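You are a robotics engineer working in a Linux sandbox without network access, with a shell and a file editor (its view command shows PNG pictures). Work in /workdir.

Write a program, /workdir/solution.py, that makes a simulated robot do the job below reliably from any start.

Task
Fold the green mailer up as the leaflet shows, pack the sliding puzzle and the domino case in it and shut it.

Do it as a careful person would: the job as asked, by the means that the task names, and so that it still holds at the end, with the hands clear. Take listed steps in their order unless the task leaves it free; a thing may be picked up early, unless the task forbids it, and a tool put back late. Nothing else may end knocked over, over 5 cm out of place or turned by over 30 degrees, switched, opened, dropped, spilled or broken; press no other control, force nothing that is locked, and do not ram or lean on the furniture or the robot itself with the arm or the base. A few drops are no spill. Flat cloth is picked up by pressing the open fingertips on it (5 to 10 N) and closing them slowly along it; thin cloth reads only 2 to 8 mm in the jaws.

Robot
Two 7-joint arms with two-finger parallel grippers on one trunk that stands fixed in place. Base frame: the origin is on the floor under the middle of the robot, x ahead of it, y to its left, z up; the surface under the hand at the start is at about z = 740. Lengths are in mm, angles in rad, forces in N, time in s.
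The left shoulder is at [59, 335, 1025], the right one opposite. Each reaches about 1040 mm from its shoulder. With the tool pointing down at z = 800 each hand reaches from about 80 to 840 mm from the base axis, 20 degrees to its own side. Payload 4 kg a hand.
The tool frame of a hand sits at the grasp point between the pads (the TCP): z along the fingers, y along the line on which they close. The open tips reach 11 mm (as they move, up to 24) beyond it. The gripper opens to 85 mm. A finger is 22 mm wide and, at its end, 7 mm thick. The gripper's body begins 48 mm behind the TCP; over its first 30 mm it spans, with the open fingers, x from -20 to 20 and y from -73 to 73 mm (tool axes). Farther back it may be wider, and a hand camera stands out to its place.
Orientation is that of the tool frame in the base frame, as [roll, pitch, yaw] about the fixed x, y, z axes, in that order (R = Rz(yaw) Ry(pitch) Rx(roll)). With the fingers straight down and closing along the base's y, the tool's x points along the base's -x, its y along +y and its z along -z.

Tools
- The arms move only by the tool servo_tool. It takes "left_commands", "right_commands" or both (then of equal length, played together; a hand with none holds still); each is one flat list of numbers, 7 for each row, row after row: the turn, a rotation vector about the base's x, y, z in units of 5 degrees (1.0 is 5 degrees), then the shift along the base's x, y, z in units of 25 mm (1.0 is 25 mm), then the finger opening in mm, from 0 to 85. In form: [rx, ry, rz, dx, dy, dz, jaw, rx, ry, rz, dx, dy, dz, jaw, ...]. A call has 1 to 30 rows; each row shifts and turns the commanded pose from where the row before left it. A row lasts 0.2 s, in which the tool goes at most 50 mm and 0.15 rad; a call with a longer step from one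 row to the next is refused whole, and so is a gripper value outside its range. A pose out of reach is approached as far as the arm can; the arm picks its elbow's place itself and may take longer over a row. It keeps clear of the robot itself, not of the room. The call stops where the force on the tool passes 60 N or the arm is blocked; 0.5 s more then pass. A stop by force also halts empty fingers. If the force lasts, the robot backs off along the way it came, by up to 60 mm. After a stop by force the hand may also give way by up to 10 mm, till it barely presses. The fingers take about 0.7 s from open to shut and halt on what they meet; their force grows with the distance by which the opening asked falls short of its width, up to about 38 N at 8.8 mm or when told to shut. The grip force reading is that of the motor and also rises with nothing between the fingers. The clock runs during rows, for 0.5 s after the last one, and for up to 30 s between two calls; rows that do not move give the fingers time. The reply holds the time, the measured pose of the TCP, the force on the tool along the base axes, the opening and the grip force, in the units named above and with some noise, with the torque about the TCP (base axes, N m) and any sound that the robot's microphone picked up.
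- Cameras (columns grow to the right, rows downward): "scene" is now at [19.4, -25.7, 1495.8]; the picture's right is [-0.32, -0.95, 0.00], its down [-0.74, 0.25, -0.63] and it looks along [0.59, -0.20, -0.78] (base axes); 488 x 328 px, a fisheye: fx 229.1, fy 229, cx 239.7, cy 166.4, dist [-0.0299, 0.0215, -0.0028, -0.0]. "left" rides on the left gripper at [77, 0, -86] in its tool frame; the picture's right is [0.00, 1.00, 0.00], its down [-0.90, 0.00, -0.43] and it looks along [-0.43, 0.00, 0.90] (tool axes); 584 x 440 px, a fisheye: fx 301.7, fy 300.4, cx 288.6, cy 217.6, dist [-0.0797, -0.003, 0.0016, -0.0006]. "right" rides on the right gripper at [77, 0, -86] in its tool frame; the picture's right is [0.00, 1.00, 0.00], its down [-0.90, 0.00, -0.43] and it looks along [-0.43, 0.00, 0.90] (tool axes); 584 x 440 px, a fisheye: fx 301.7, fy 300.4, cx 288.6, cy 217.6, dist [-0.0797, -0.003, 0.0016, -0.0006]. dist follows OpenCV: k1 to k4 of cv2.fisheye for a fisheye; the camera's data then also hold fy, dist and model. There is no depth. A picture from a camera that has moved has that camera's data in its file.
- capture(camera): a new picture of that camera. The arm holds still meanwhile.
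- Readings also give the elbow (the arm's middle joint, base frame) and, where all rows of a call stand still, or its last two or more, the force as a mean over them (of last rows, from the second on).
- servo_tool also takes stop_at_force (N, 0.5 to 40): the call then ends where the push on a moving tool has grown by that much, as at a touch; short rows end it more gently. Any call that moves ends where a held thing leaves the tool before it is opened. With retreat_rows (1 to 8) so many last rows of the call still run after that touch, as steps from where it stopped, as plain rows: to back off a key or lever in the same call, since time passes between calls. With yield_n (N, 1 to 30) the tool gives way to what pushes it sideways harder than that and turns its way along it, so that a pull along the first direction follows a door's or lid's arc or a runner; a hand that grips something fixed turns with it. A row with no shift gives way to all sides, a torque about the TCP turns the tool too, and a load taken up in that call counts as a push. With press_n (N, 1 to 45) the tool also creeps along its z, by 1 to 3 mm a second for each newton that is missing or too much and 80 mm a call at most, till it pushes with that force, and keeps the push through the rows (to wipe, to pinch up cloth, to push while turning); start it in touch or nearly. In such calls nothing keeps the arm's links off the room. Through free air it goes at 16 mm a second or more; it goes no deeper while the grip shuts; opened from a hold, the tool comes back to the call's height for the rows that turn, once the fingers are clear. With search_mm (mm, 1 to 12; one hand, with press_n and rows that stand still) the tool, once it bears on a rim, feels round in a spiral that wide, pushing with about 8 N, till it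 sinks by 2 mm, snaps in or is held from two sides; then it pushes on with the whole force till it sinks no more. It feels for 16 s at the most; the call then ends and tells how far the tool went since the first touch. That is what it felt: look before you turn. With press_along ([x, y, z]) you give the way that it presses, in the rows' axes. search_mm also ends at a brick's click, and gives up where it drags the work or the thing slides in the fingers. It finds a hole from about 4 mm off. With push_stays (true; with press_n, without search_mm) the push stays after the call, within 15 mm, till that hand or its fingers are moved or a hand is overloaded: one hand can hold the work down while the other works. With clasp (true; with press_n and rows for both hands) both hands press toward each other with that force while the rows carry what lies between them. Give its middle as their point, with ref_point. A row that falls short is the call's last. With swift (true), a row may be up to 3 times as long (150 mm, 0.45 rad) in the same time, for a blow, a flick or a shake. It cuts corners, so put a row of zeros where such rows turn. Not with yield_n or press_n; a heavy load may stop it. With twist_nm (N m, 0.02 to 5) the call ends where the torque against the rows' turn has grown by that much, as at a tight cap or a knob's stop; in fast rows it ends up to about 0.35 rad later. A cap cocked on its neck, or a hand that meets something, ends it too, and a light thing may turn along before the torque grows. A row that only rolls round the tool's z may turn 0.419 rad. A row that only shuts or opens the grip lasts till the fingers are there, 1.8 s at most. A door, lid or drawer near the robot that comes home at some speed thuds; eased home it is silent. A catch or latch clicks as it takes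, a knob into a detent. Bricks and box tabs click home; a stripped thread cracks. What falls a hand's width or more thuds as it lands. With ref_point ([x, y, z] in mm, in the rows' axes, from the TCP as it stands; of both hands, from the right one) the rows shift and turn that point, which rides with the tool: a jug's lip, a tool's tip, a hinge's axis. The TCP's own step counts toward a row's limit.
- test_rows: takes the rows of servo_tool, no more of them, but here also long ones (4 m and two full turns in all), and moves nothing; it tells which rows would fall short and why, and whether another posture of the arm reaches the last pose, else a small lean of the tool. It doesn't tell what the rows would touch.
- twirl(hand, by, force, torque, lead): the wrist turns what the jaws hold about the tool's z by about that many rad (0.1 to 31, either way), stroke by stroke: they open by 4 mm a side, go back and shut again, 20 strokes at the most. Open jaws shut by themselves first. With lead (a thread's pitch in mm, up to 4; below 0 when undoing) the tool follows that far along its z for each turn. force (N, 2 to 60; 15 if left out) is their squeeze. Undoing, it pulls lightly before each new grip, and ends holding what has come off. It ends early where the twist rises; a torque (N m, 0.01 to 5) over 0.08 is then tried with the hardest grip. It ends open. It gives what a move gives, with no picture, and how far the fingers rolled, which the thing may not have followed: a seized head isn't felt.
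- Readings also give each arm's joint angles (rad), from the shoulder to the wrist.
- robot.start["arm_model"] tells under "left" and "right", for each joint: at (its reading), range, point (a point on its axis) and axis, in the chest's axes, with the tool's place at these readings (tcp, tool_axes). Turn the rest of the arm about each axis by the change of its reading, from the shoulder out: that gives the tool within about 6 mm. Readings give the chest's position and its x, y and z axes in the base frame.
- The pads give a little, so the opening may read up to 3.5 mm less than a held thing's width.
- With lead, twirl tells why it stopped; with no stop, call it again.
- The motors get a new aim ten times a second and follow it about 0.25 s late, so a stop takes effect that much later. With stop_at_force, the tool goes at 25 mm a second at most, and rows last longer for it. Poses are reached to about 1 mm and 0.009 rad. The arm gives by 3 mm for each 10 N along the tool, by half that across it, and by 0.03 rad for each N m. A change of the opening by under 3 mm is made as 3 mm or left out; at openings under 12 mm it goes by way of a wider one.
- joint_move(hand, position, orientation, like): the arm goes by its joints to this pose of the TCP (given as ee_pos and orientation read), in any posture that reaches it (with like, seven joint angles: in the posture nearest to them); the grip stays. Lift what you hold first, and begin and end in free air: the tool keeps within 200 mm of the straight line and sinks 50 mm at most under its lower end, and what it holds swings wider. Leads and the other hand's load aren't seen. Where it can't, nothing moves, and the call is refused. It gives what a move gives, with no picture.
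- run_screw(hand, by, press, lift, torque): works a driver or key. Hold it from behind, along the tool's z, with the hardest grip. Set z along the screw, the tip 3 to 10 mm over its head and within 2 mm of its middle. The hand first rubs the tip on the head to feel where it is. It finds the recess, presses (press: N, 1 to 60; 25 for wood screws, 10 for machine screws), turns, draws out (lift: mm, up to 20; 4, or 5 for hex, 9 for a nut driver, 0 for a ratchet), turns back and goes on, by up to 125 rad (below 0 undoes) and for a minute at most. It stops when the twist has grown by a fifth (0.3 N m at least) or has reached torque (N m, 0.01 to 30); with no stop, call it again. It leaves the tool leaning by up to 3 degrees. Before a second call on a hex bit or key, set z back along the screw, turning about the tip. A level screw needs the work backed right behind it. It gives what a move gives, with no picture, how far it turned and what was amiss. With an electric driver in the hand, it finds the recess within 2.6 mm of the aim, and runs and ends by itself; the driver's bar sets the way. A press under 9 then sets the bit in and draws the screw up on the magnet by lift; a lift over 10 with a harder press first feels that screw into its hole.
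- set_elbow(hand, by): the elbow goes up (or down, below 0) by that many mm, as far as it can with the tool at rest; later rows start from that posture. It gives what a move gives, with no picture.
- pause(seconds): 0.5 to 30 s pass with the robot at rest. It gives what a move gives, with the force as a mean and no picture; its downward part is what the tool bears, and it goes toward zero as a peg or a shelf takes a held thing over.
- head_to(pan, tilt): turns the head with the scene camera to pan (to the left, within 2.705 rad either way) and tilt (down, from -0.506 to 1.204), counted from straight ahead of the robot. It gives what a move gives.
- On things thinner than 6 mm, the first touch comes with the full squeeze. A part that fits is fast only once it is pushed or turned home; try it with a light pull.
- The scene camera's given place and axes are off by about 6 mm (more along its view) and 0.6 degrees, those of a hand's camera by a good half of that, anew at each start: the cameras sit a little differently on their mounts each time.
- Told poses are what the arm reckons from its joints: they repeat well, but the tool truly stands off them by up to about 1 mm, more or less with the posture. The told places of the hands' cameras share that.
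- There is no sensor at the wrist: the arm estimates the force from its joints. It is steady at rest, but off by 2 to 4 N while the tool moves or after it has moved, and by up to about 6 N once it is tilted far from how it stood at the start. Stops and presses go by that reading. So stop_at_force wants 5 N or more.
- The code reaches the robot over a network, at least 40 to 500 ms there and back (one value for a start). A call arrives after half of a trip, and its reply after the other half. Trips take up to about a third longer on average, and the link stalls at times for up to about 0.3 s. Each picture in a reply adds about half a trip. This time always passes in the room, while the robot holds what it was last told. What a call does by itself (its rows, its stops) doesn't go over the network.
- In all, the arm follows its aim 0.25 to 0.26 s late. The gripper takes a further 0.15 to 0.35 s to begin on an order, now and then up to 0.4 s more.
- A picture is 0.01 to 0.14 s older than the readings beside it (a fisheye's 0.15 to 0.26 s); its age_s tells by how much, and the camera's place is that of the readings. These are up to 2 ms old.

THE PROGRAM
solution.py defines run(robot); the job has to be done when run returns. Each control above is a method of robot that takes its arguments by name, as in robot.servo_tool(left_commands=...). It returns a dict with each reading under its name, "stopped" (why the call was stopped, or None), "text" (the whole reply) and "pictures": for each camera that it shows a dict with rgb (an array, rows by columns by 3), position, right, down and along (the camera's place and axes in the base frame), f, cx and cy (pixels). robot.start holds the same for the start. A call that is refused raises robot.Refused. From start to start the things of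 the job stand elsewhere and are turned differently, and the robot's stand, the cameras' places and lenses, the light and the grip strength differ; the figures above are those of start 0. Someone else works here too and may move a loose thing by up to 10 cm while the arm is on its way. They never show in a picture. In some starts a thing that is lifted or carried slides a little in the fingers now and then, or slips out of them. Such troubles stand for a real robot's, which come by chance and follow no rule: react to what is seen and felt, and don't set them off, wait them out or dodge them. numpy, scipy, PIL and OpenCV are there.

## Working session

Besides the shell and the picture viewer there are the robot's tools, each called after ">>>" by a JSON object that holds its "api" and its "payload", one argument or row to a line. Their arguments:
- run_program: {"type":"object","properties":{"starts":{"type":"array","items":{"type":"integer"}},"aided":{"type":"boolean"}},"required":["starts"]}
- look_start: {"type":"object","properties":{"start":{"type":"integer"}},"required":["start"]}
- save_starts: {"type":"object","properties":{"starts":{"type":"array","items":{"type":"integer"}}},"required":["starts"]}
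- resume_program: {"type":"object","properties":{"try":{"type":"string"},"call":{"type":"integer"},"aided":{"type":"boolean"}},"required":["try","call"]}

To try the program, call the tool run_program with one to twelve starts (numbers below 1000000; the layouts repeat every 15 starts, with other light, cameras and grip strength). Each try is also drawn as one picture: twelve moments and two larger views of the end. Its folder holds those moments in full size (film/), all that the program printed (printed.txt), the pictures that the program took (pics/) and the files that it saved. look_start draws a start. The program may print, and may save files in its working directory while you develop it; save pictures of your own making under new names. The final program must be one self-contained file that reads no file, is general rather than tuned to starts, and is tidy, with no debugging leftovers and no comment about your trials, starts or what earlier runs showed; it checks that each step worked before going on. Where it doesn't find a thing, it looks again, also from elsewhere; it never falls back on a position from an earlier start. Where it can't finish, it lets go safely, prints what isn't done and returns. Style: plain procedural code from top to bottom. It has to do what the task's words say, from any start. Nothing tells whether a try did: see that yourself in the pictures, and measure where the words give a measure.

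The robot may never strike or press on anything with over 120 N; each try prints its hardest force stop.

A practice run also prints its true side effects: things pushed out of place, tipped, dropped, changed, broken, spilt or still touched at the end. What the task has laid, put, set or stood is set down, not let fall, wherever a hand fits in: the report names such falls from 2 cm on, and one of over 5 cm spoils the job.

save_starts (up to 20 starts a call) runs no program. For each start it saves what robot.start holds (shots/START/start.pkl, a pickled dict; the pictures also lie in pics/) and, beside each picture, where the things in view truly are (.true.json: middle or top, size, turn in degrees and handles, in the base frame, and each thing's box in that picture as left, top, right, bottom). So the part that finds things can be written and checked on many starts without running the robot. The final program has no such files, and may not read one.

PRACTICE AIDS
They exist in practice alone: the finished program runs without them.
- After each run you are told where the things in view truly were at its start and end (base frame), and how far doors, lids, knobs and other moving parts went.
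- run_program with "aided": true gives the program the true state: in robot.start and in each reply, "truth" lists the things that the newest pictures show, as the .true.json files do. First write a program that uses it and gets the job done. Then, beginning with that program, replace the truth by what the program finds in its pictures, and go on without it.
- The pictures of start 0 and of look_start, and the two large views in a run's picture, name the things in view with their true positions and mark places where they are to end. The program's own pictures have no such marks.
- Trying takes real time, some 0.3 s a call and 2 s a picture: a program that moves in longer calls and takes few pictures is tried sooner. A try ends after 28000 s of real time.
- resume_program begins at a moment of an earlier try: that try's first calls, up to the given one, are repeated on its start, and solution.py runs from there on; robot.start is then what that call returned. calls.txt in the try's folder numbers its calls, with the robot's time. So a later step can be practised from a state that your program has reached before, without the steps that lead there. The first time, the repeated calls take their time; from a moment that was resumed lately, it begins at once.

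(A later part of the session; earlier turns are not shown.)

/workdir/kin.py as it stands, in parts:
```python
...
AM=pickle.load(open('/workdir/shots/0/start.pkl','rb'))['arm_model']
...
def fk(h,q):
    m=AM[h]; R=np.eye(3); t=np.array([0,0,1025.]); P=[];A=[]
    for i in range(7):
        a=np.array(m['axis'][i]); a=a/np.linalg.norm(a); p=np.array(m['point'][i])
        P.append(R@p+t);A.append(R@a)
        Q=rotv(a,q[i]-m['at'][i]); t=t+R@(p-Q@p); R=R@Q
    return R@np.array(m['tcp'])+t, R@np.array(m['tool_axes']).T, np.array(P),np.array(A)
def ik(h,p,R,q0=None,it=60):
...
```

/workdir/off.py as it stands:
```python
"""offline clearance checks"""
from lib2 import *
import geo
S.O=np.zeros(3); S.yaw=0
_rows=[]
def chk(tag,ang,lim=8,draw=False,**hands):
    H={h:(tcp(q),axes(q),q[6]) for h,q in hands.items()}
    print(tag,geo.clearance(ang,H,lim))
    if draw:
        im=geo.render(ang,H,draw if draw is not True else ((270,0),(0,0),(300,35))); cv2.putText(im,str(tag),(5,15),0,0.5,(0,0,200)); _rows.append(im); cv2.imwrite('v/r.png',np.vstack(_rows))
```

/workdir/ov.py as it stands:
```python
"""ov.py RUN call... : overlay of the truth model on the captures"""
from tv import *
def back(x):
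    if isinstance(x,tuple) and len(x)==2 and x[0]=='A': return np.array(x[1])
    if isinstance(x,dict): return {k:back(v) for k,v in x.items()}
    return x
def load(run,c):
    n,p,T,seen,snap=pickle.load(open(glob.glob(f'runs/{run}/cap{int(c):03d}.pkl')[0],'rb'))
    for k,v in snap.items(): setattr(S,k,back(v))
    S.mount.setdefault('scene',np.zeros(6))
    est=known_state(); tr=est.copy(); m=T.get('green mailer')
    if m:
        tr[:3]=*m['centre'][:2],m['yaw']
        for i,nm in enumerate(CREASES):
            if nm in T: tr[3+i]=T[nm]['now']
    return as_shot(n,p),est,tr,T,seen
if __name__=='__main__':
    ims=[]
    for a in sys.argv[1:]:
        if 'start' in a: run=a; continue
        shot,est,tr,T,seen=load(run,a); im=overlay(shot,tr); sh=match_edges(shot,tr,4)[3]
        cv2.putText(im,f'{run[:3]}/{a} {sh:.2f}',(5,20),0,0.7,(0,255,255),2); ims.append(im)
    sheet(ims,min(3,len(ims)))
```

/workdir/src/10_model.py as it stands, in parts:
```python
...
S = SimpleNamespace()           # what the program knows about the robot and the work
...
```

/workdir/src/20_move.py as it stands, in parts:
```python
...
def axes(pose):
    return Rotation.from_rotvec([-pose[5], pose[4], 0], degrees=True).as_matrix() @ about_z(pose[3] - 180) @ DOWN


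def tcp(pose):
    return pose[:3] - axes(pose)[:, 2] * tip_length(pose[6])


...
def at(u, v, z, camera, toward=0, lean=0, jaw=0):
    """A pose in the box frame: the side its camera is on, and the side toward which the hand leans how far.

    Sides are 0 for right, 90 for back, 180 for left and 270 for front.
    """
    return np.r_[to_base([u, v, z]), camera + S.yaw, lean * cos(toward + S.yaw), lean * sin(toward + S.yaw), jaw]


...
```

```bash
cd /workdir
cat > tp.py <<'E'
from off import *
A={'front wall':90,'back wall':82}
for s in ('left','right'):
    for n in ('front ear','back ear'): A[s+' '+n]=90
A.update({'right outer wall':90,'right wall top':67,'right inner wall':113})
L=at(-22,-54.6,30,540,180,18,2.7)
for v,z,f in ((-4,15,0),(12,23,20),(28,30,40),(28,26,40),(28,23,40)):
    chk((v,z,f),A,12,draw=((270,0),(0,0),(300,35)) if z==26 else False,right=at(85,v,z,270,270,f,10.3),left=L)
from kin import *
np.set_printoptions(precision=2)
print(AM['right']['range'])
S.O=np.array([526,201,740.]); S.yaw=-65
for nm,q in (('hold',at(0,-40,12,270,270,54,85)),('under',at(-35,-110,-25,270,280,50)),('up',at(-35,-160,200,270,280,50))):
    print(nm,q)
    for j3 in (-2,-1.5,-1,-.5,0,.5):
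        j,e,e2=ik('right',tcp(q),axes(q),[0.8+j3*0.6,0.9,j3,2,0.5,0.5,2]); print('  ',j,round(e,1),fk('right',j)[2][3].round())
E
python3 tp.py; grep -A14 -E "^== (54|55|56|57|65|70) " runs/045_start0/log.txt runs/045_start4/log.txt | head -0; python3 lg.py 045_start4 55 100 right | cut -c1-220 | grep -v bear_down
```

```text
(-4, 15, 0) r.pad-riw:1 r.pad-row:1 r.fol-riw:7 r.fol-row:7 r.knu-rwt:2 r.knu-riw:2 r.knu-row:2 r.lnk-rwt:2 r.lnk-riw:2 r.lnk-row:5 l.pad-fw:0 l.fol-fw:7 l.knu-fw:1 l.lnk-fw:8
(12, 23, 20) r.pad-riw:1 r.pad-row:1 r.fol-rwt:7 r.fol-riw:7 r.fol-row:7 r.knu-rwt:2 r.knu-riw:2 r.knu-row:2 r.lnk-rwt:2 r.lnk-riw:2 r.lnk-row:2 l.pad-fw:0 l.fol-fw:7 l.knu-fw:1 l.lnk-fw:8
(28, 30, 40) r.pad-rwt:1 r.pad-riw:1 r.pad-row:1 r.fol-rwt:7 r.fol-riw:7 r.fol-row:7 r.knu-rwt:2 r.knu-riw:2 r.knu-row:2 r.lnk-rwt:2 r.lnk-riw:2 r.lnk-row:2 r.palm-rwt:5 r.palm-riw:4 l.pad-fw:0 l.fol-fw:7 l.knu-fw:1 l.lnk-fw:8
(28, 26, 40) r.pad-riw:1 r.pad-row:1 r.fol-riw:7 r.fol-row:7 r.knu-rwt:2 r.knu-riw:2 r.knu-row:2 r.lnk-rwt:2 r.lnk-riw:2 r.lnk-row:2 r.palm-rwt:1 r.palm-riw:0 l.pad-fw:0 l.fol-fw:7 l.knu-fw:1 l.lnk-fw:8
(28, 23, 40) r.pad-riw:1 r.pad-row:1 r.fol-riw:7 r.fol-row:7 r.knu-rwt:2 r.knu-riw:2 r.knu-row:2 r.lnk-rwt:2 r.lnk-riw:2 r.lnk-row:2 r.palm-rwt:-1 r.palm-riw:-1 l.pad-fw:0 l.fol-fw:7 l.knu-fw:1 l.lnk-fw:8
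[[-3.05433, 3.05433], [-2.19911, 2.19911], [-3.05433, 3.05433], [0.03491, 2.53073], [-3.05433, 3.05433], [-2.04204, 2.04204], [-3.05433, 3.05433]]
hold [489.75 184.1  752.   205.   -48.94 -22.82  85.  ]
   [ 1.58  1.16  0.7   1.85 -0.36 -0.37  2.5 ] 0.0 [  65.   57. 1190.]
   [ 1.7   1.27  0.93  1.85  0.14 -0.34  1.86] 0.0 [  15.   71. 1144.]
   [ 1.75  1.33  1.02  1.85  0.35 -0.36  1.58] 0.0 [  -4.   75. 1119.]
   [ 1.76  1.35  1.06  1.85  0.42 -0.38  1.49] 0.0 [ -10.   76. 1110.]
   [ 1.76  1.35  1.06  1.85  0.42 -0.38  1.49] 0.0 [ -10.   76. 1110.]
   [ 1.75  1.34  1.03  1.85  0.38 -0.37  1.55] 0.0 [  -6.   76. 1116.]
under [411.51 186.23 715.   205.   -40.96 -28.68   0.  ]
   [ 1.42  1.05  0.3   2.01 -0.49 -0.64  2.73] 0.0 [ 122.   31. 1233.]
   [ 1.65  1.14  0.64  2.02 -0.16 -0.54  2.21] 0.0 [  36.   54. 1196.]
   [ 1.75  1.22  0.8   2.02  0.06 -0.53  1.89] 0.0 [  -4.   61. 1166.]
   [ 1.8   1.27  0.89  2.02  0.18 -0.54  1.71] 0.0 [ -24.   64. 1146.]
   [ 1.83  1.3   0.93  2.02  0.25 -0.55  1.61] 0.0 [ -35.   65. 1134.]
   [ 1.83  1.3   0.93  2.02  0.25 -0.55  1.61] 0.0 [ -35.   65. 1134.]
up [366.2  165.1  940.   205.   -40.96 -28.68   0.  ]
   [ 0.93  0.49 -0.49  2.06  1.78  0.74  0.76] 0.0 [ 180. -178. 1399.]
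   [ 1.12  0.45 -0.23  2.07  1.77  0.62  0.73] 0.0 [ 143. -170. 1405.]
   [1.41 0.43 0.14 2.08 1.77 0.46 0.66] 0.0 [  94. -157. 1407.]
   [1.82 0.5  0.71 2.09 1.89 0.2  0.46] 0.0 [  16. -130. 1393.]
   [ 2.07  0.66  1.14  2.1   1.05 -0.11  1.21] 0.0 [ -58.  -95. 1354.]
   [ 2.04  0.63  1.08  2.1   0.75 -0.08  1.53] 0.0 [ -47. -101. 1362.]
57 servo steps>start_back_crease t=107.7 | r [ -34.  -107.1   -7.3] aim [ -35.  -105.4   -8. ] F [ 3.6 -1.8  0.6] op 0.0/0 j [1.3, 1.0, -0.1, 2.0, 2.2, 0.8, 0.0] el [160.0, 7.0, 1256.0]
58 servo start_back_crease>sweep t=111.7 | r [-19.6  49.5 145.1] aim [-20.   51.7 145.2] F [ 2.2 -4.7  0.7] op 0.0/0 j [1.2, 0.8, 0.2, 1.7, 1.7, 0.3, 0.8] el [170.0, -62.0, 1330.0]
59 servo start_back_crease>sweep t=115.5 | r [-30.3 -96.9  47. ] aim [-30.  -95.4  46.1] F [ 3.  -2.8  0.6] op 0.0/0 j [1.3, 0.9, -0.0, 2.0, 2.2, 0.7, 0.1] el [150.0, -27.0, 1302.0]
60 servo steps>start_back_crease t=118.2 | r [ -35.1 -160.8  200.6] aim [ -35. -160.  200.] F [ 4.6 -3.8  0.1] op 0.0/0 j [1.5, 0.4, 0.0, 2.0, 1.5, 0.7, 0.7] el [86.0, -149.0, 1404.0]
61 servo start_back_crease>lift_off t=119.8 | r [ -34.9 -160.4  200.5] aim [ -35. -160.  200.] F [ 4.7 -3.7  0.1] op 0.0/0 j [1.5, 0.4, 0.0, 2.0, 1.5, 0.7, 0.7] el [86.0, -149.0, 1404.0]
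62 servo start_back_crease>lift_off t=122.2 | r [ -35.  -160.5  200.4] aim [ -35. -160.  200.] F [ 4.7 -3.9  0.2] op 0.0/0 j [1.5, 0.4, 0.0, 2.0, 1.5, 0.6, 0.7] el [86.0, -149.0, 1404.0]
63 servo steps>start_back_crease t=124.8 | r [ -35.  -160.5  200.5] aim [ -35. -160.  200.] F [ 3.9 -4.5 -0.8] op 0.0/0 j [1.5, 0.4, 0.0, 2.0, 1.5, 0.7, 0.7] el [86.0, -149.0, 1404.0]
64 servo steps>start_back_crease t=127.4 | r [ -35.  -160.5  200.5] aim [ -35. -160.  200.] F [ 3.9 -4.4 -0.8] op 0.0/0 j [1.5, 0.4, 0.0, 2.0, 1.5, 0.7, 0.7] el [86.0, -149.0, 1404.0]
65 servo steps>start_back_crease t=129.0 | r [ -35.  -160.4  200.4] aim [ -35. -160.  200.] F [ 3.8 -3.7 -1.1] op 0.0/0 j [1.5, 0.4, 0.0, 2.0, 1.5, 0.7, 0.7] el [86.0, -149.0, 1404.0]
66 captu look>take
67 servo steps>fold_back_wall t=136.2 | r [ -35.4 -158.5  200.5] aim [ -35.4 -158.1  200. ] F [ 3.2 -3.7 -0.7] op 0.0/0 j [1.5, 0.4, 0.0, 2.0, 1.5, 0.7, 0.7] el [87.0, -149.0, 1404.0]
68 servo steps>fold_back_wall t=138.6 | r [ -0.8 -41.1 101.4] aim [  0. -40. 100.] F [ 3.9 -2.6  1.4] op 85.0/85 j [1.3, 0.8, 0.1, 1.9, 1.9, 0.6, 0.5] el [142.0, -34.0, 1312.0]
69 servo hold_flat>press_on t=140.5 | r [  0.6 -41.2  32.4] aim [  0.  -40.   31.5] F [ 3.7 -3.8  1.1] op 85.0/85 j [1.3, 1.0, 0.1, 1.9, 2.1, 0.7, 0.3] el [162.0, 3.0, 1261.0]
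70 servo hold_flat>press_on t=141.9 | r [  0.7 -41.   17.2] aim [  0.  -40.   16.5] F [ 4.7 -3.6  0.9] op 85.0/85 j [1.3, 1.0, 0.1, 1.9, 2.1, 0.7, 0.3] el [166.0, 11.0, 1248.0]
71 servo hold_flat>press_on t=143.3 | r [  0.3 -40.8  11.4] aim [  0.  -40.    7.5] F [ 5.3 -4.   4.8] op 85.0/85 j [1.3, 1.0, 0.1, 1.8, 2.1, 0.7, 0.3] el [166.0, 14.0, 1242.0]
75 servo steps>fold_back_wall t=149.3 | r [  0.3 -40.7  11. ] aim [  2.7 -43.6  -4.3] F [ 4.1 -3.5 19.3] op 85.0/85 j [1.3, 1.0, 0.1, 1.9, 2.1, 0.8, 0.2] el [161.0, 18.0, 1238.0]
76 servo fold_back_wall>sweep t=154.3 | r [  0.3 -40.7  11. ] aim [  2.7 -43.6  -4.3] F [ 4.  -3.3 18.7] op 85.0/85 j [1.3, 1.0, 0.1, 1.9, 2.1, 0.8, 0.2] el [161.0, 18.0, 1238.0]
77 pause fold_back_wall>wait t=170.1 | r [  0.4 -40.9  11. ] aim [  2.7 -43.6  -4.3] F [ 4.2 -3.6 19. ] op 85.0/85 j [1.3, 1.0, 0.1, 1.9, 2.1, 0.8, 0.2] el [161.0, 19.0, 1238.0]
78 servo fold_back_wall>sweep t=173.5 | r [  0.4 -40.8  11. ] aim [  2.7 -43.6  -4.3] F [ 4.3 -3.6 19.1] op 85.0/85 j [1.3, 1.0, 0.1, 1.9, 2.1, 0.8, 0.2] el [161.0, 18.0, 1238.0]
79 servo steps>fold_back_wall t=175.6 | r [  0.4 -40.8  11. ] aim [  2.7 -43.6  -4.3] F [ 4.3 -3.7 19.2] op 85.0/85 j [1.3, 1.0, 0.1, 1.9, 2.1, 0.8, 0.2] el [161.0, 18.0, 1238.0]
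80 servo fold_back_wall>lift_off t=177.4 | r [  1.4 -41.3  18.3] aim [  0.4 -40.8  17. ] F [ 5.2 -1.7  1.3] op 85.0/85 j [1.3, 1.0, 0.1, 1.9, 2.1, 0.7, 0.3] el [162.0, 11.0, 1249.0]
81 servo fold_back_wall>lift_off t=178.4 | r [  1.1 -41.3  18.4] aim [  0.4 -40.8  17. ] F [ 5.3 -1.8  1.2] op 85.0/85 j [1.3, 1.0, 0.1, 1.9, 2.1, 0.7, 0.3] el [162.0, 11.0, 1249.0]
82 servo steps>fold_back_wall t=183.5 | r [229.7 -51.  200.5] aim [230. -50. 200.] F [ 2.1 -1.5 -1.6] op 0.0/0 j [0.2, 0.7, -0.7, 1.2, 0.5, 1.3, 2.6] el [332.0, -278.0, 1342.0]
83 servo steps>fold_back_wall t=187.6 | r [230.1 -51.2 200.4] aim [230. -50. 200.] F [ 3.  -1.9 -1.3] op 0.0/0 j [0.2, 0.7, -0.7, 1.2, 0.5, 1.3, 2.6] el [332.0, -278.0, 1342.0]
84 servo fold_back_wall>view_from_above t=189.9 | r [229.8 -51.1 200.6] aim [230. -50. 200.] F [ 3.6 -2.1 -1.5] op 0.0/0 j [0.2, 0.7, -0.7, 1.2, 0.5, 1.3, 2.6] el [332.0, -278.0, 1342.0]
85 captu look>take
86 servo steps>fold_front_wall t=192.5 | r [229.6 -50.6 200.5] aim [229.7 -49.5 200. ] F [ 3.9 -1.7 -1.9] op 0.0/0 j [0.2, 0.7, -0.7, 1.2, 0.5, 1.3, 2.6] el [332.0, -278.0, 1342.0]
87 servo hold_flat>press_on t=194.0 | r [229.7 -50.5 200.6] aim [229.7 -49.5 200. ] F [ 3.8 -1.7 -2. ] op 0.0/0 j [0.2, 0.7, -0.7, 1.2, 0.5, 1.3, 2.6] el [332.0, -278.0, 1342.0]
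88 servo hold_flat>press_on t=195.4 | r [229.6 -50.6 200.6] aim [229.7 -49.5 200. ] F [ 3.7 -1.6 -1.9] op 0.0/0 j [0.2, 0.7, -0.7, 1.2, 0.5, 1.3, 2.6] el [332.0, -278.0, 1342.0]
89 servo hold_flat>press_on t=196.8 | r [229.6 -50.7 200.6] aim [229.7 -49.5 200. ] F [ 3.6 -1.7 -1.9] op 0.0/0 j [0.2, 0.7, -0.7, 1.2, 0.5, 1.3, 2.6] el [332.0, -278.0, 1342.0]
92 servo steps>fold_front_wall t=204.0 | r [ -31.8 -112.8  -26.9] aim [ -32.5 -111.9  -27.2] F [ 3.2 -2.6 -2.3] op 0.0/0 j [1.2, 1.1, -0.2, 2.0, 2.4, 0.9, -0.0] el [214.0, -0.0, 1235.0]
93 servo fold_front_wall>sweep t=208.2 | r [  8.9 -19.3  27.2] aim [14.8 -5.6 20.1] F [  3.4 -20.5   9.1] op 0.0/0 j [0.1, 1.2, -0.9, 1.8, 2.9, 0.2, 0.4] el [452.0, -315.0, 1176.0]
94 pause fold_front_wall>wait t=224.0 | r [  9.1 -17.7  25.8] aim [14.8 -5.6 20.1] F [  2.8 -18.2   7.5] op 0.0/0 j [0.1, 1.2, -0.9, 1.8, 2.9, 0.2, 0.4] el [453.0, -315.0, 1175.0]
95 servo fold_front_wall>sweep t=226.6 | r [-16.3 -83.2  34. ] aim [-18.  -82.4  33.9] F [ 1.9 -3.   1.1] op 0.0/0 j [0.4, 1.3, -1.0, 2.2, 2.7, 1.2, 0.5] el [443.0, -198.0, 1138.0]
96 servo steps>fold_front_wall t=228.2 | r [   8.8 -125.3  148.6] aim [   8.4 -123.9  148.3] F [ 2.9 -2.6 -0.7] op 0.0/0 j [0.3, 1.0, -1.2, 2.3, 2.4, 1.2, 0.5] el [400.0, -246.0, 1258.0]
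97 servo fold_front_wall>lift_off t=230.5 | r [   9.  -124.9  148. ] aim [   8.4 -123.9  148.3] F [ 2.9 -2.6 -0.6] op 0.0/0 j [0.3, 1.0, -1.2, 2.3, 2.4, 1.2, 0.5] el [400.0, -246.0, 1258.0]
98 servo fold_front_wall>lift_off t=231.9 | r [   9. -125.  148.] aim [   8.4 -123.9  148.3] F [ 2.4 -2.6 -0.5] op 0.0/0 j [0.3, 1.0, -1.2, 2.3, 2.4, 1.2, 0.5] el [400.0, -246.0, 1258.0]
99 servo fold_front_wall>park t=235.4 | r [299.6   8.6 260.2] aim [300.  10. 260.] F [ 2.4 -0.9 -0.9] op 0.0/0 j [-0.4, 0.9, -1.5, 1.5, 1.0, 1.1, 2.4] el [356.0, -479.0, 1284.0]
100 joint park>settle_arm t=239.6 | r [299.7  10.3 260.1] aim [299.7  10.3 260.1] F [ 1.4 -0.6 -0.8] op 0.0/0 j [0.2, 0.8, -0.6, 0.8, 0.4, 1.6, 2.5] el [351.0, -272.0, 1323.0]
```

View /workdir/v/r.png

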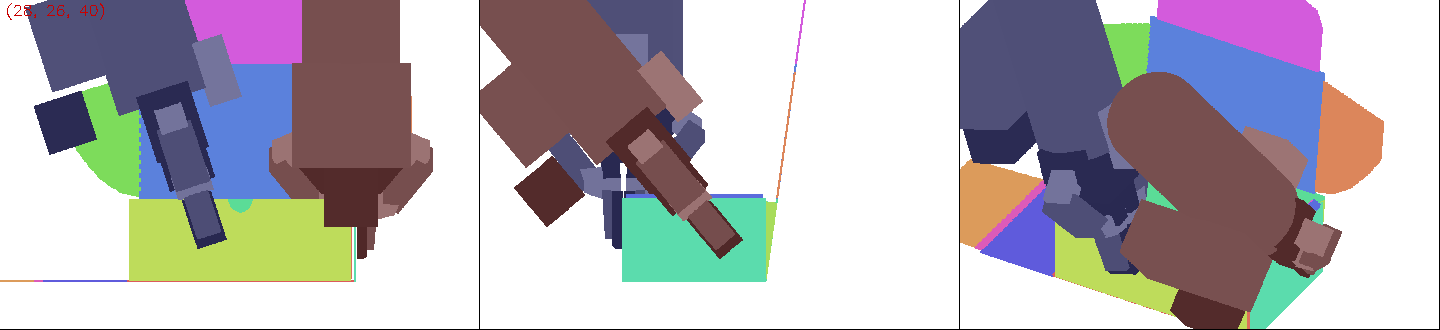

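```bash
cd /workdir && cat src/10_model.py src/20_move.py
```

```text
"""Fold the green mailer, pack the sliding puzzle and the domino case in it, and shut it.

Box frame: u points to the mailer's right, v to its back (the lid side), z up from the table; lengths are in
mm and angles in degrees. A hand's pose is [fingertip x, y, z, spin, lean x, lean y, jaw] in the base frame.
"""
import re
from types import SimpleNamespace

import cv2
import numpy as np
from scipy.spatial.transform import Rotation

TABLE = 740.0
HANDS = ("left", "right")
SIDE = {"left": -1, "right": 1}
CARD = 2.6                      # thickness of the card
ITEMS = {"sliding puzzle": (56, 56), "domino case": (42, 84)}      # width and length
ITEM_HEIGHT = 18
DOWN = np.diag([-1.0, 1.0, -1.0])

S = SimpleNamespace()           # what the program knows about the robot and the work


class Trouble(Exception):
    """A step could not be done."""


def sin(a):
    return np.sin(np.radians(a))


def cos(a):
    return np.cos(np.radians(a))


def about_z(a):
    return np.array([[cos(a), -sin(a), 0], [sin(a), cos(a), 0], [0, 0, 1]])


def wrap(a, period=360):
    return (a + period / 2) % period - period / 2


def between(keys, a):
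    """Interpolate the rows of a table by their first column."""
    keys = np.array(keys, float)
    return [np.interp(a, keys[:, 0], column) for column in keys.T[1:]]


# ---------------------------------------------------------------- the mailer's cut

def mirrored(outline):
    return [(-u, v) for u, v in outline][::-1]


def cut_pattern():
    """Each panel's parent, a point on its crease, the crease's direction and its outline in the flat blank."""
    halves = {
        "base": (None, 0, 1, [(88.2, -54.6), (88.2, 54.6)]),
        "front wall": ("base", -54.6, -1, [(3, -106.5), (8, -110.5), (10, -116.5), (85, -116.5), (85, -54.6)]),
        "back wall": ("base", 54.6, 1, [(85, 54.6), (85, 118.3)]),
        "lid": ("back wall", 118.3, 1, [(77, 118.3), (77, 223)]),
        "tuck": ("lid", 223, 1, [(71.5, 223), (71.5, 261), (66, 274), (53, 280)])}
    flaps = {
        "front ear": ("front wall", [(85, -114.5), (112, -113), (135, -99), (135, -60), (132, -57), (85, -57)]),
        "back ear": ("back wall", [(85, 57), (132, 57), (135, 60), (135, 99), (112, 113), (85, 115)]),
        "outer wall": ("base", [(88.2, -55.3), (151.4, -55.3), (151.4, 55.3), (88.2, 55.3)]),
        "wall top": ("{} outer wall", [(151.4, -52), (158, -52), (158, 52), (151.4, 52)]),
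        "inner wall": ("{} wall top", [(158, -52), (220, -48), (220, 48), (158, 52)]),
        "wing": ("lid", [(77, 120), (92, 123), (107, 133), (120, 148), (131, 165), (131, 198), (77, 216)])}
    panels = {name: (parent, (0, v, 0), (way, 0, 0), half + mirrored(half))
              for name, (parent, v, way, half) in halves.items()}
    for side, s in SIDE.items():
        for name, (parent, outline) in flaps.items():
            panels[f"{side} {name}"] = (parent.format(side), (s * outline[0][0], 0, 0), (0, -s, 0),
                                        outline if s > 0 else mirrored(outline))
    return panels


PANELS = cut_pattern()
CREASES = list(PANELS)[1:]


def folded(angles):
    """For each panel, the turn and shift that take its flat coordinates into the box frame."""
    places = {"base": (np.eye(3), np.array([0, 0, CARD / 2]))}
    for name in CREASES:
        parent, point, axis, _ = PANELS[name]
        turn, shift = places[parent]
        fold = cv2.Rodrigues(np.radians(angles.get(name, 0)) * np.array(axis, float))[0]
        places[name] = (turn @ fold, shift + turn @ (point - fold @ point))
    return places


def on_panel(name, angles, u, v, out=0.0):
    """Box-frame point at a panel's flat coordinates, so far out from the middle of the card."""
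    turn, shift = folded(angles)[name]
    return turn @ [u, v, -out] + shift


def to_base(points):
    return np.asarray(points, float) @ about_z(S.yaw).T + S.origin


def to_box(points):
    return (np.asarray(points, float) - S.origin) @ about_z(S.yaw)


# ---------------------------------------------------------------- moving the hands

def tip_length(jaw):
    """How far the fingertips stand out beyond the TCP at this opening."""
    return np.sqrt(57.5 ** 2 - (37 - (85.4 - jaw) / 2) ** 2) - 33.2


def axes(pose):
    return Rotation.from_rotvec([-pose[5], pose[4], 0], degrees=True).as_matrix() @ about_z(pose[3] - 180) @ DOWN


def tcp(pose):
    return pose[:3] - axes(pose)[:, 2] * tip_length(pose[6])


def pose_of(point, frame, jaw, spin):
    """The pose with the TCP at point and these tool axes; of the equal spins, the one nearest to spin."""
    up = -frame[:, 2]
    lean = up[:2] / max(np.hypot(*up[:2]), 1e-9) * np.degrees(np.arccos(np.clip(up[2], -1, 1)))
    x = Rotation.from_rotvec([lean[1], -lean[0], 0], degrees=True).apply(frame[:, 0])
    spin += wrap(np.degrees(np.arctan2(x[1], x[0])) - spin)
    return np.r_[point + frame[:, 2] * tip_length(jaw), spin, lean, jaw]


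def opening(hand):
    return float(np.clip(S.reply[f"{hand}_opening"], 0, 85))


def force(hand):
    return np.array(S.reply[f"{hand}_ft_force"])


def measured(hand, jaw=None):
    frame = Rotation.from_euler("xyz", S.reply[f"{hand}_orientation"]).as_matrix()
    return pose_of(np.array(S.reply[f"{hand}_ee_pos"]), frame, opening(hand) if jaw is None else jaw, S.aim[hand][3])


def at(u, v, z, camera, toward=0, lean=0, jaw=0):
    """A pose in the box frame: the side its camera is on, and the side toward which the hand leans how far.

    Sides are 0 for right, 90 for back, 180 for left and 270 for front.
    """
    return np.r_[to_base([u, v, z]), camera + S.yaw, lean * cos(toward + S.yaw), lean * sin(toward + S.yaw), jaw]


def touch(name, angles, u, v, camera, toward, lean):
    """The pose in which the shut fingertips rest on the outer face of a panel, at its flat coordinates."""
    pose = at(*on_panel(name, angles, u, v, CARD / 2), camera, toward, lean)
    outward, frame = -about_z(S.yaw) @ folded(angles)[name][0][:, 2], axes(pose)
    for half_width, axis in ((11, frame[:, 0]), (5, frame[:, 1])):
        pose[:3] += half_width * np.clip(outward @ axis / 0.3, -1, 1) * axis
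    return pose


def shifted(pose, shift):
    return pose + np.r_[shift, 0, 0, 0, 0]


def above(pose, height):
    return shifted(pose, [0, 0, height])


def behind(pose, distance):
    return shifted(pose, -axes(pose)[:, 2] * distance)


def with_jaw(pose, jaw):
    return np.r_[pose[:6], jaw]


def overreach(hand, pose):
    """The level shift that brings a pose's wrist within easy reach of the shoulder."""
    arm = pose[:3] - 333 * axes(pose)[:, 2] - [59, -335 * SIDE[hand], 1025]
    return np.r_[arm[:2] * min(0, np.sqrt(715 ** 2 - arm[2] ** 2) / np.hypot(*arm[:2]) - 1), 0]


def within_reach(hand, pose):
    return shifted(pose, overreach(hand, pose))


def call(control, **arguments):
    reply = getattr(S.robot, control)(**arguments)
    if "left_ee_pos" in reply:
        S.reply = reply
    S.clicks += reply["text"].count("click")
    return reply


def rows_along(path):
    rows = []
    for a, b in zip(path, path[1:]):
        turn = Rotation.from_matrix(axes(b) @ axes(a).T).as_rotvec(degrees=True)
        rows += [*turn / 5, *(tcp(b) - tcp(a)) / 25, b[6]]
    return [float(number) for number in rows]


def steps_through(start, poses, step):
    path = [start]
    for end in poses:
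        start = path[-1]
        turn = np.radians(abs(end[3] - start[3]) + np.linalg.norm(end[4:6] - start[4:6]))
        length = np.linalg.norm(end[:3] - start[:3]) + 24 * turn + abs(tip_length(end[6]) - tip_length(start[6]))
        path += list(np.linspace(start, end, int(np.ceil(max(1, length / step, turn / 0.14))) + 1)[1:])
    return path


def move(hand, poses, step=45, carrying=False, **options):
    """Take a hand through the poses, step mm a row at most. Tells whether it got to the last one.

    It ends early where a carried thing slips out or a stop that was asked for sets in.
    """
    ahead = list(np.atleast_2d(poses))
    while ahead:
        path = steps_through(S.aim[hand], ahead, step)
        path, ahead = path[:31], path[31:]
        S.aim[hand] = path[-1]
        reply = call("servo_tool", **{f"{hand}_commands": rows_along(path)}, **options)
        stop = reply["stopped"] or ("out of reach" if "as far as the arm can" in reply["text"] else "")
        if not stop:
            continue
        row = re.search(r"row (\d+)", stop)
        row = min(max(int(row.group(1)), 1), len(path) - 1) if row else len(path) - 1
        S.aim[hand] = path[row]
        S.aim[hand] = measured(hand, path[row][6])
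        if "left the tool" in stop and not carrying:
            ahead = path[row + 1:] + ahead
        elif "left the tool" in stop or (options and reply["stopped"]):
            return False
        else:
            raise Trouble(f"the {hand} hand was stopped: {stop}")
    return True


def set_jaw(hand, jaw):
    """Open or shut the fingers with their tips staying where they are."""
    move(hand, [with_jaw(S.aim[hand], jaw)] * 4)


def wait(seconds):
    call("pause", seconds=seconds)


def sweep(hand, pose_at, start, end, step=20):
    """Follow a flap from one angle to another."""
    move(hand, [pose_at(a) for a in np.linspace(start, end, int(abs(end - start) / 12) + 2)[1:]], step)


def bear_down(hand, push, unloaded, sink=99):
    """Press straight down until the force has grown by push over the unloaded reading, or the hand sinks that far."""
    height = measured(hand)[2]
    for _ in range(14):
        error = force(hand) - unloaded - [0, 0, push]
        if error[2] > -2.5 or height - measured(hand)[2] > sink:
            return
        move(hand, shifted(S.aim[hand], np.clip(error / [1.7, 1.7, 1.6], -5, 5)), 3)


def press_on(hand, pose, push):
    """Come down on a surface that the fingers touch in this pose, and keep pressing on it."""
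    move(hand, above(pose, 20))
    move(hand, above(pose, 5), 6)
    unloaded = force(hand)
    move(hand, above(pose, -4), 4)
    bear_down(hand, push, unloaded, sink=6)
    if force(hand)[2] - unloaded[2] < push / 2:
        raise Trouble(f"the {hand} hand met nothing to press on")


def hold_flat(hand, pose, push):
    """Hold down a panel that lies on the table, with the fingertips at this pose's place."""
    frame = axes(pose)
    press_on(hand, above(pose, CARD + 11 * abs(frame[2, 0]) + (5 + pose[6] / 2) * abs(frame[2, 1])), push)


def lift_off(hand, height):
    """Take the load off a pressing hand without dragging it, then raise it."""
    move(hand, above(np.r_[measured(hand)[:3], S.aim[hand][3:]], 6), 5)
    move(hand, above(S.aim[hand], height))


def settle_arm(hand):
    """Bring an arm, with its hand upright, back to the usual posture: leaning work can leave the wrist flipped."""
    s, pose = SIDE[hand], S.aim[hand]
    spins = sorted((180 - s * turn for turn in (0, 90, 180, 270)), key=lambda spin: abs(spin - pose[3]))
    for shift in ([0, 0, 0], [90, -60 * s, 60], [-60, -120 * s, 60]):
        for spin in spins:
            goal = np.r_[pose[:3] + shift, spin, 0, 0, pose[6]]
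            usual = [-0.2, 0.55, -0.85, 1.45, 0.4, 1.3, float(2.5 + s * np.radians(spin - 180))]
            try:
                call("joint_move", hand=hand, position=tcp(goal).tolist(), like=usual,
                     orientation=Rotation.from_matrix(axes(goal)).as_euler("xyz").tolist())
            except S.robot.Refused:
                continue
            S.aim[hand] = goal
            return


def park(hand, camera=270):
    """Raise a hand and stand it upright beside the mailer, its camera on the given side."""
    pose, goal = S.aim[hand], at(SIDE[hand] * 300, 10, 260, camera, jaw=S.aim[hand][6])
    move(hand, [above(pose, max(0, TABLE + 150 - pose[2])), np.r_[goal[:3], pose[3], pose[4:6] / 2, pose[6]]])
    settle_arm(hand)
    move(hand, goal)
```

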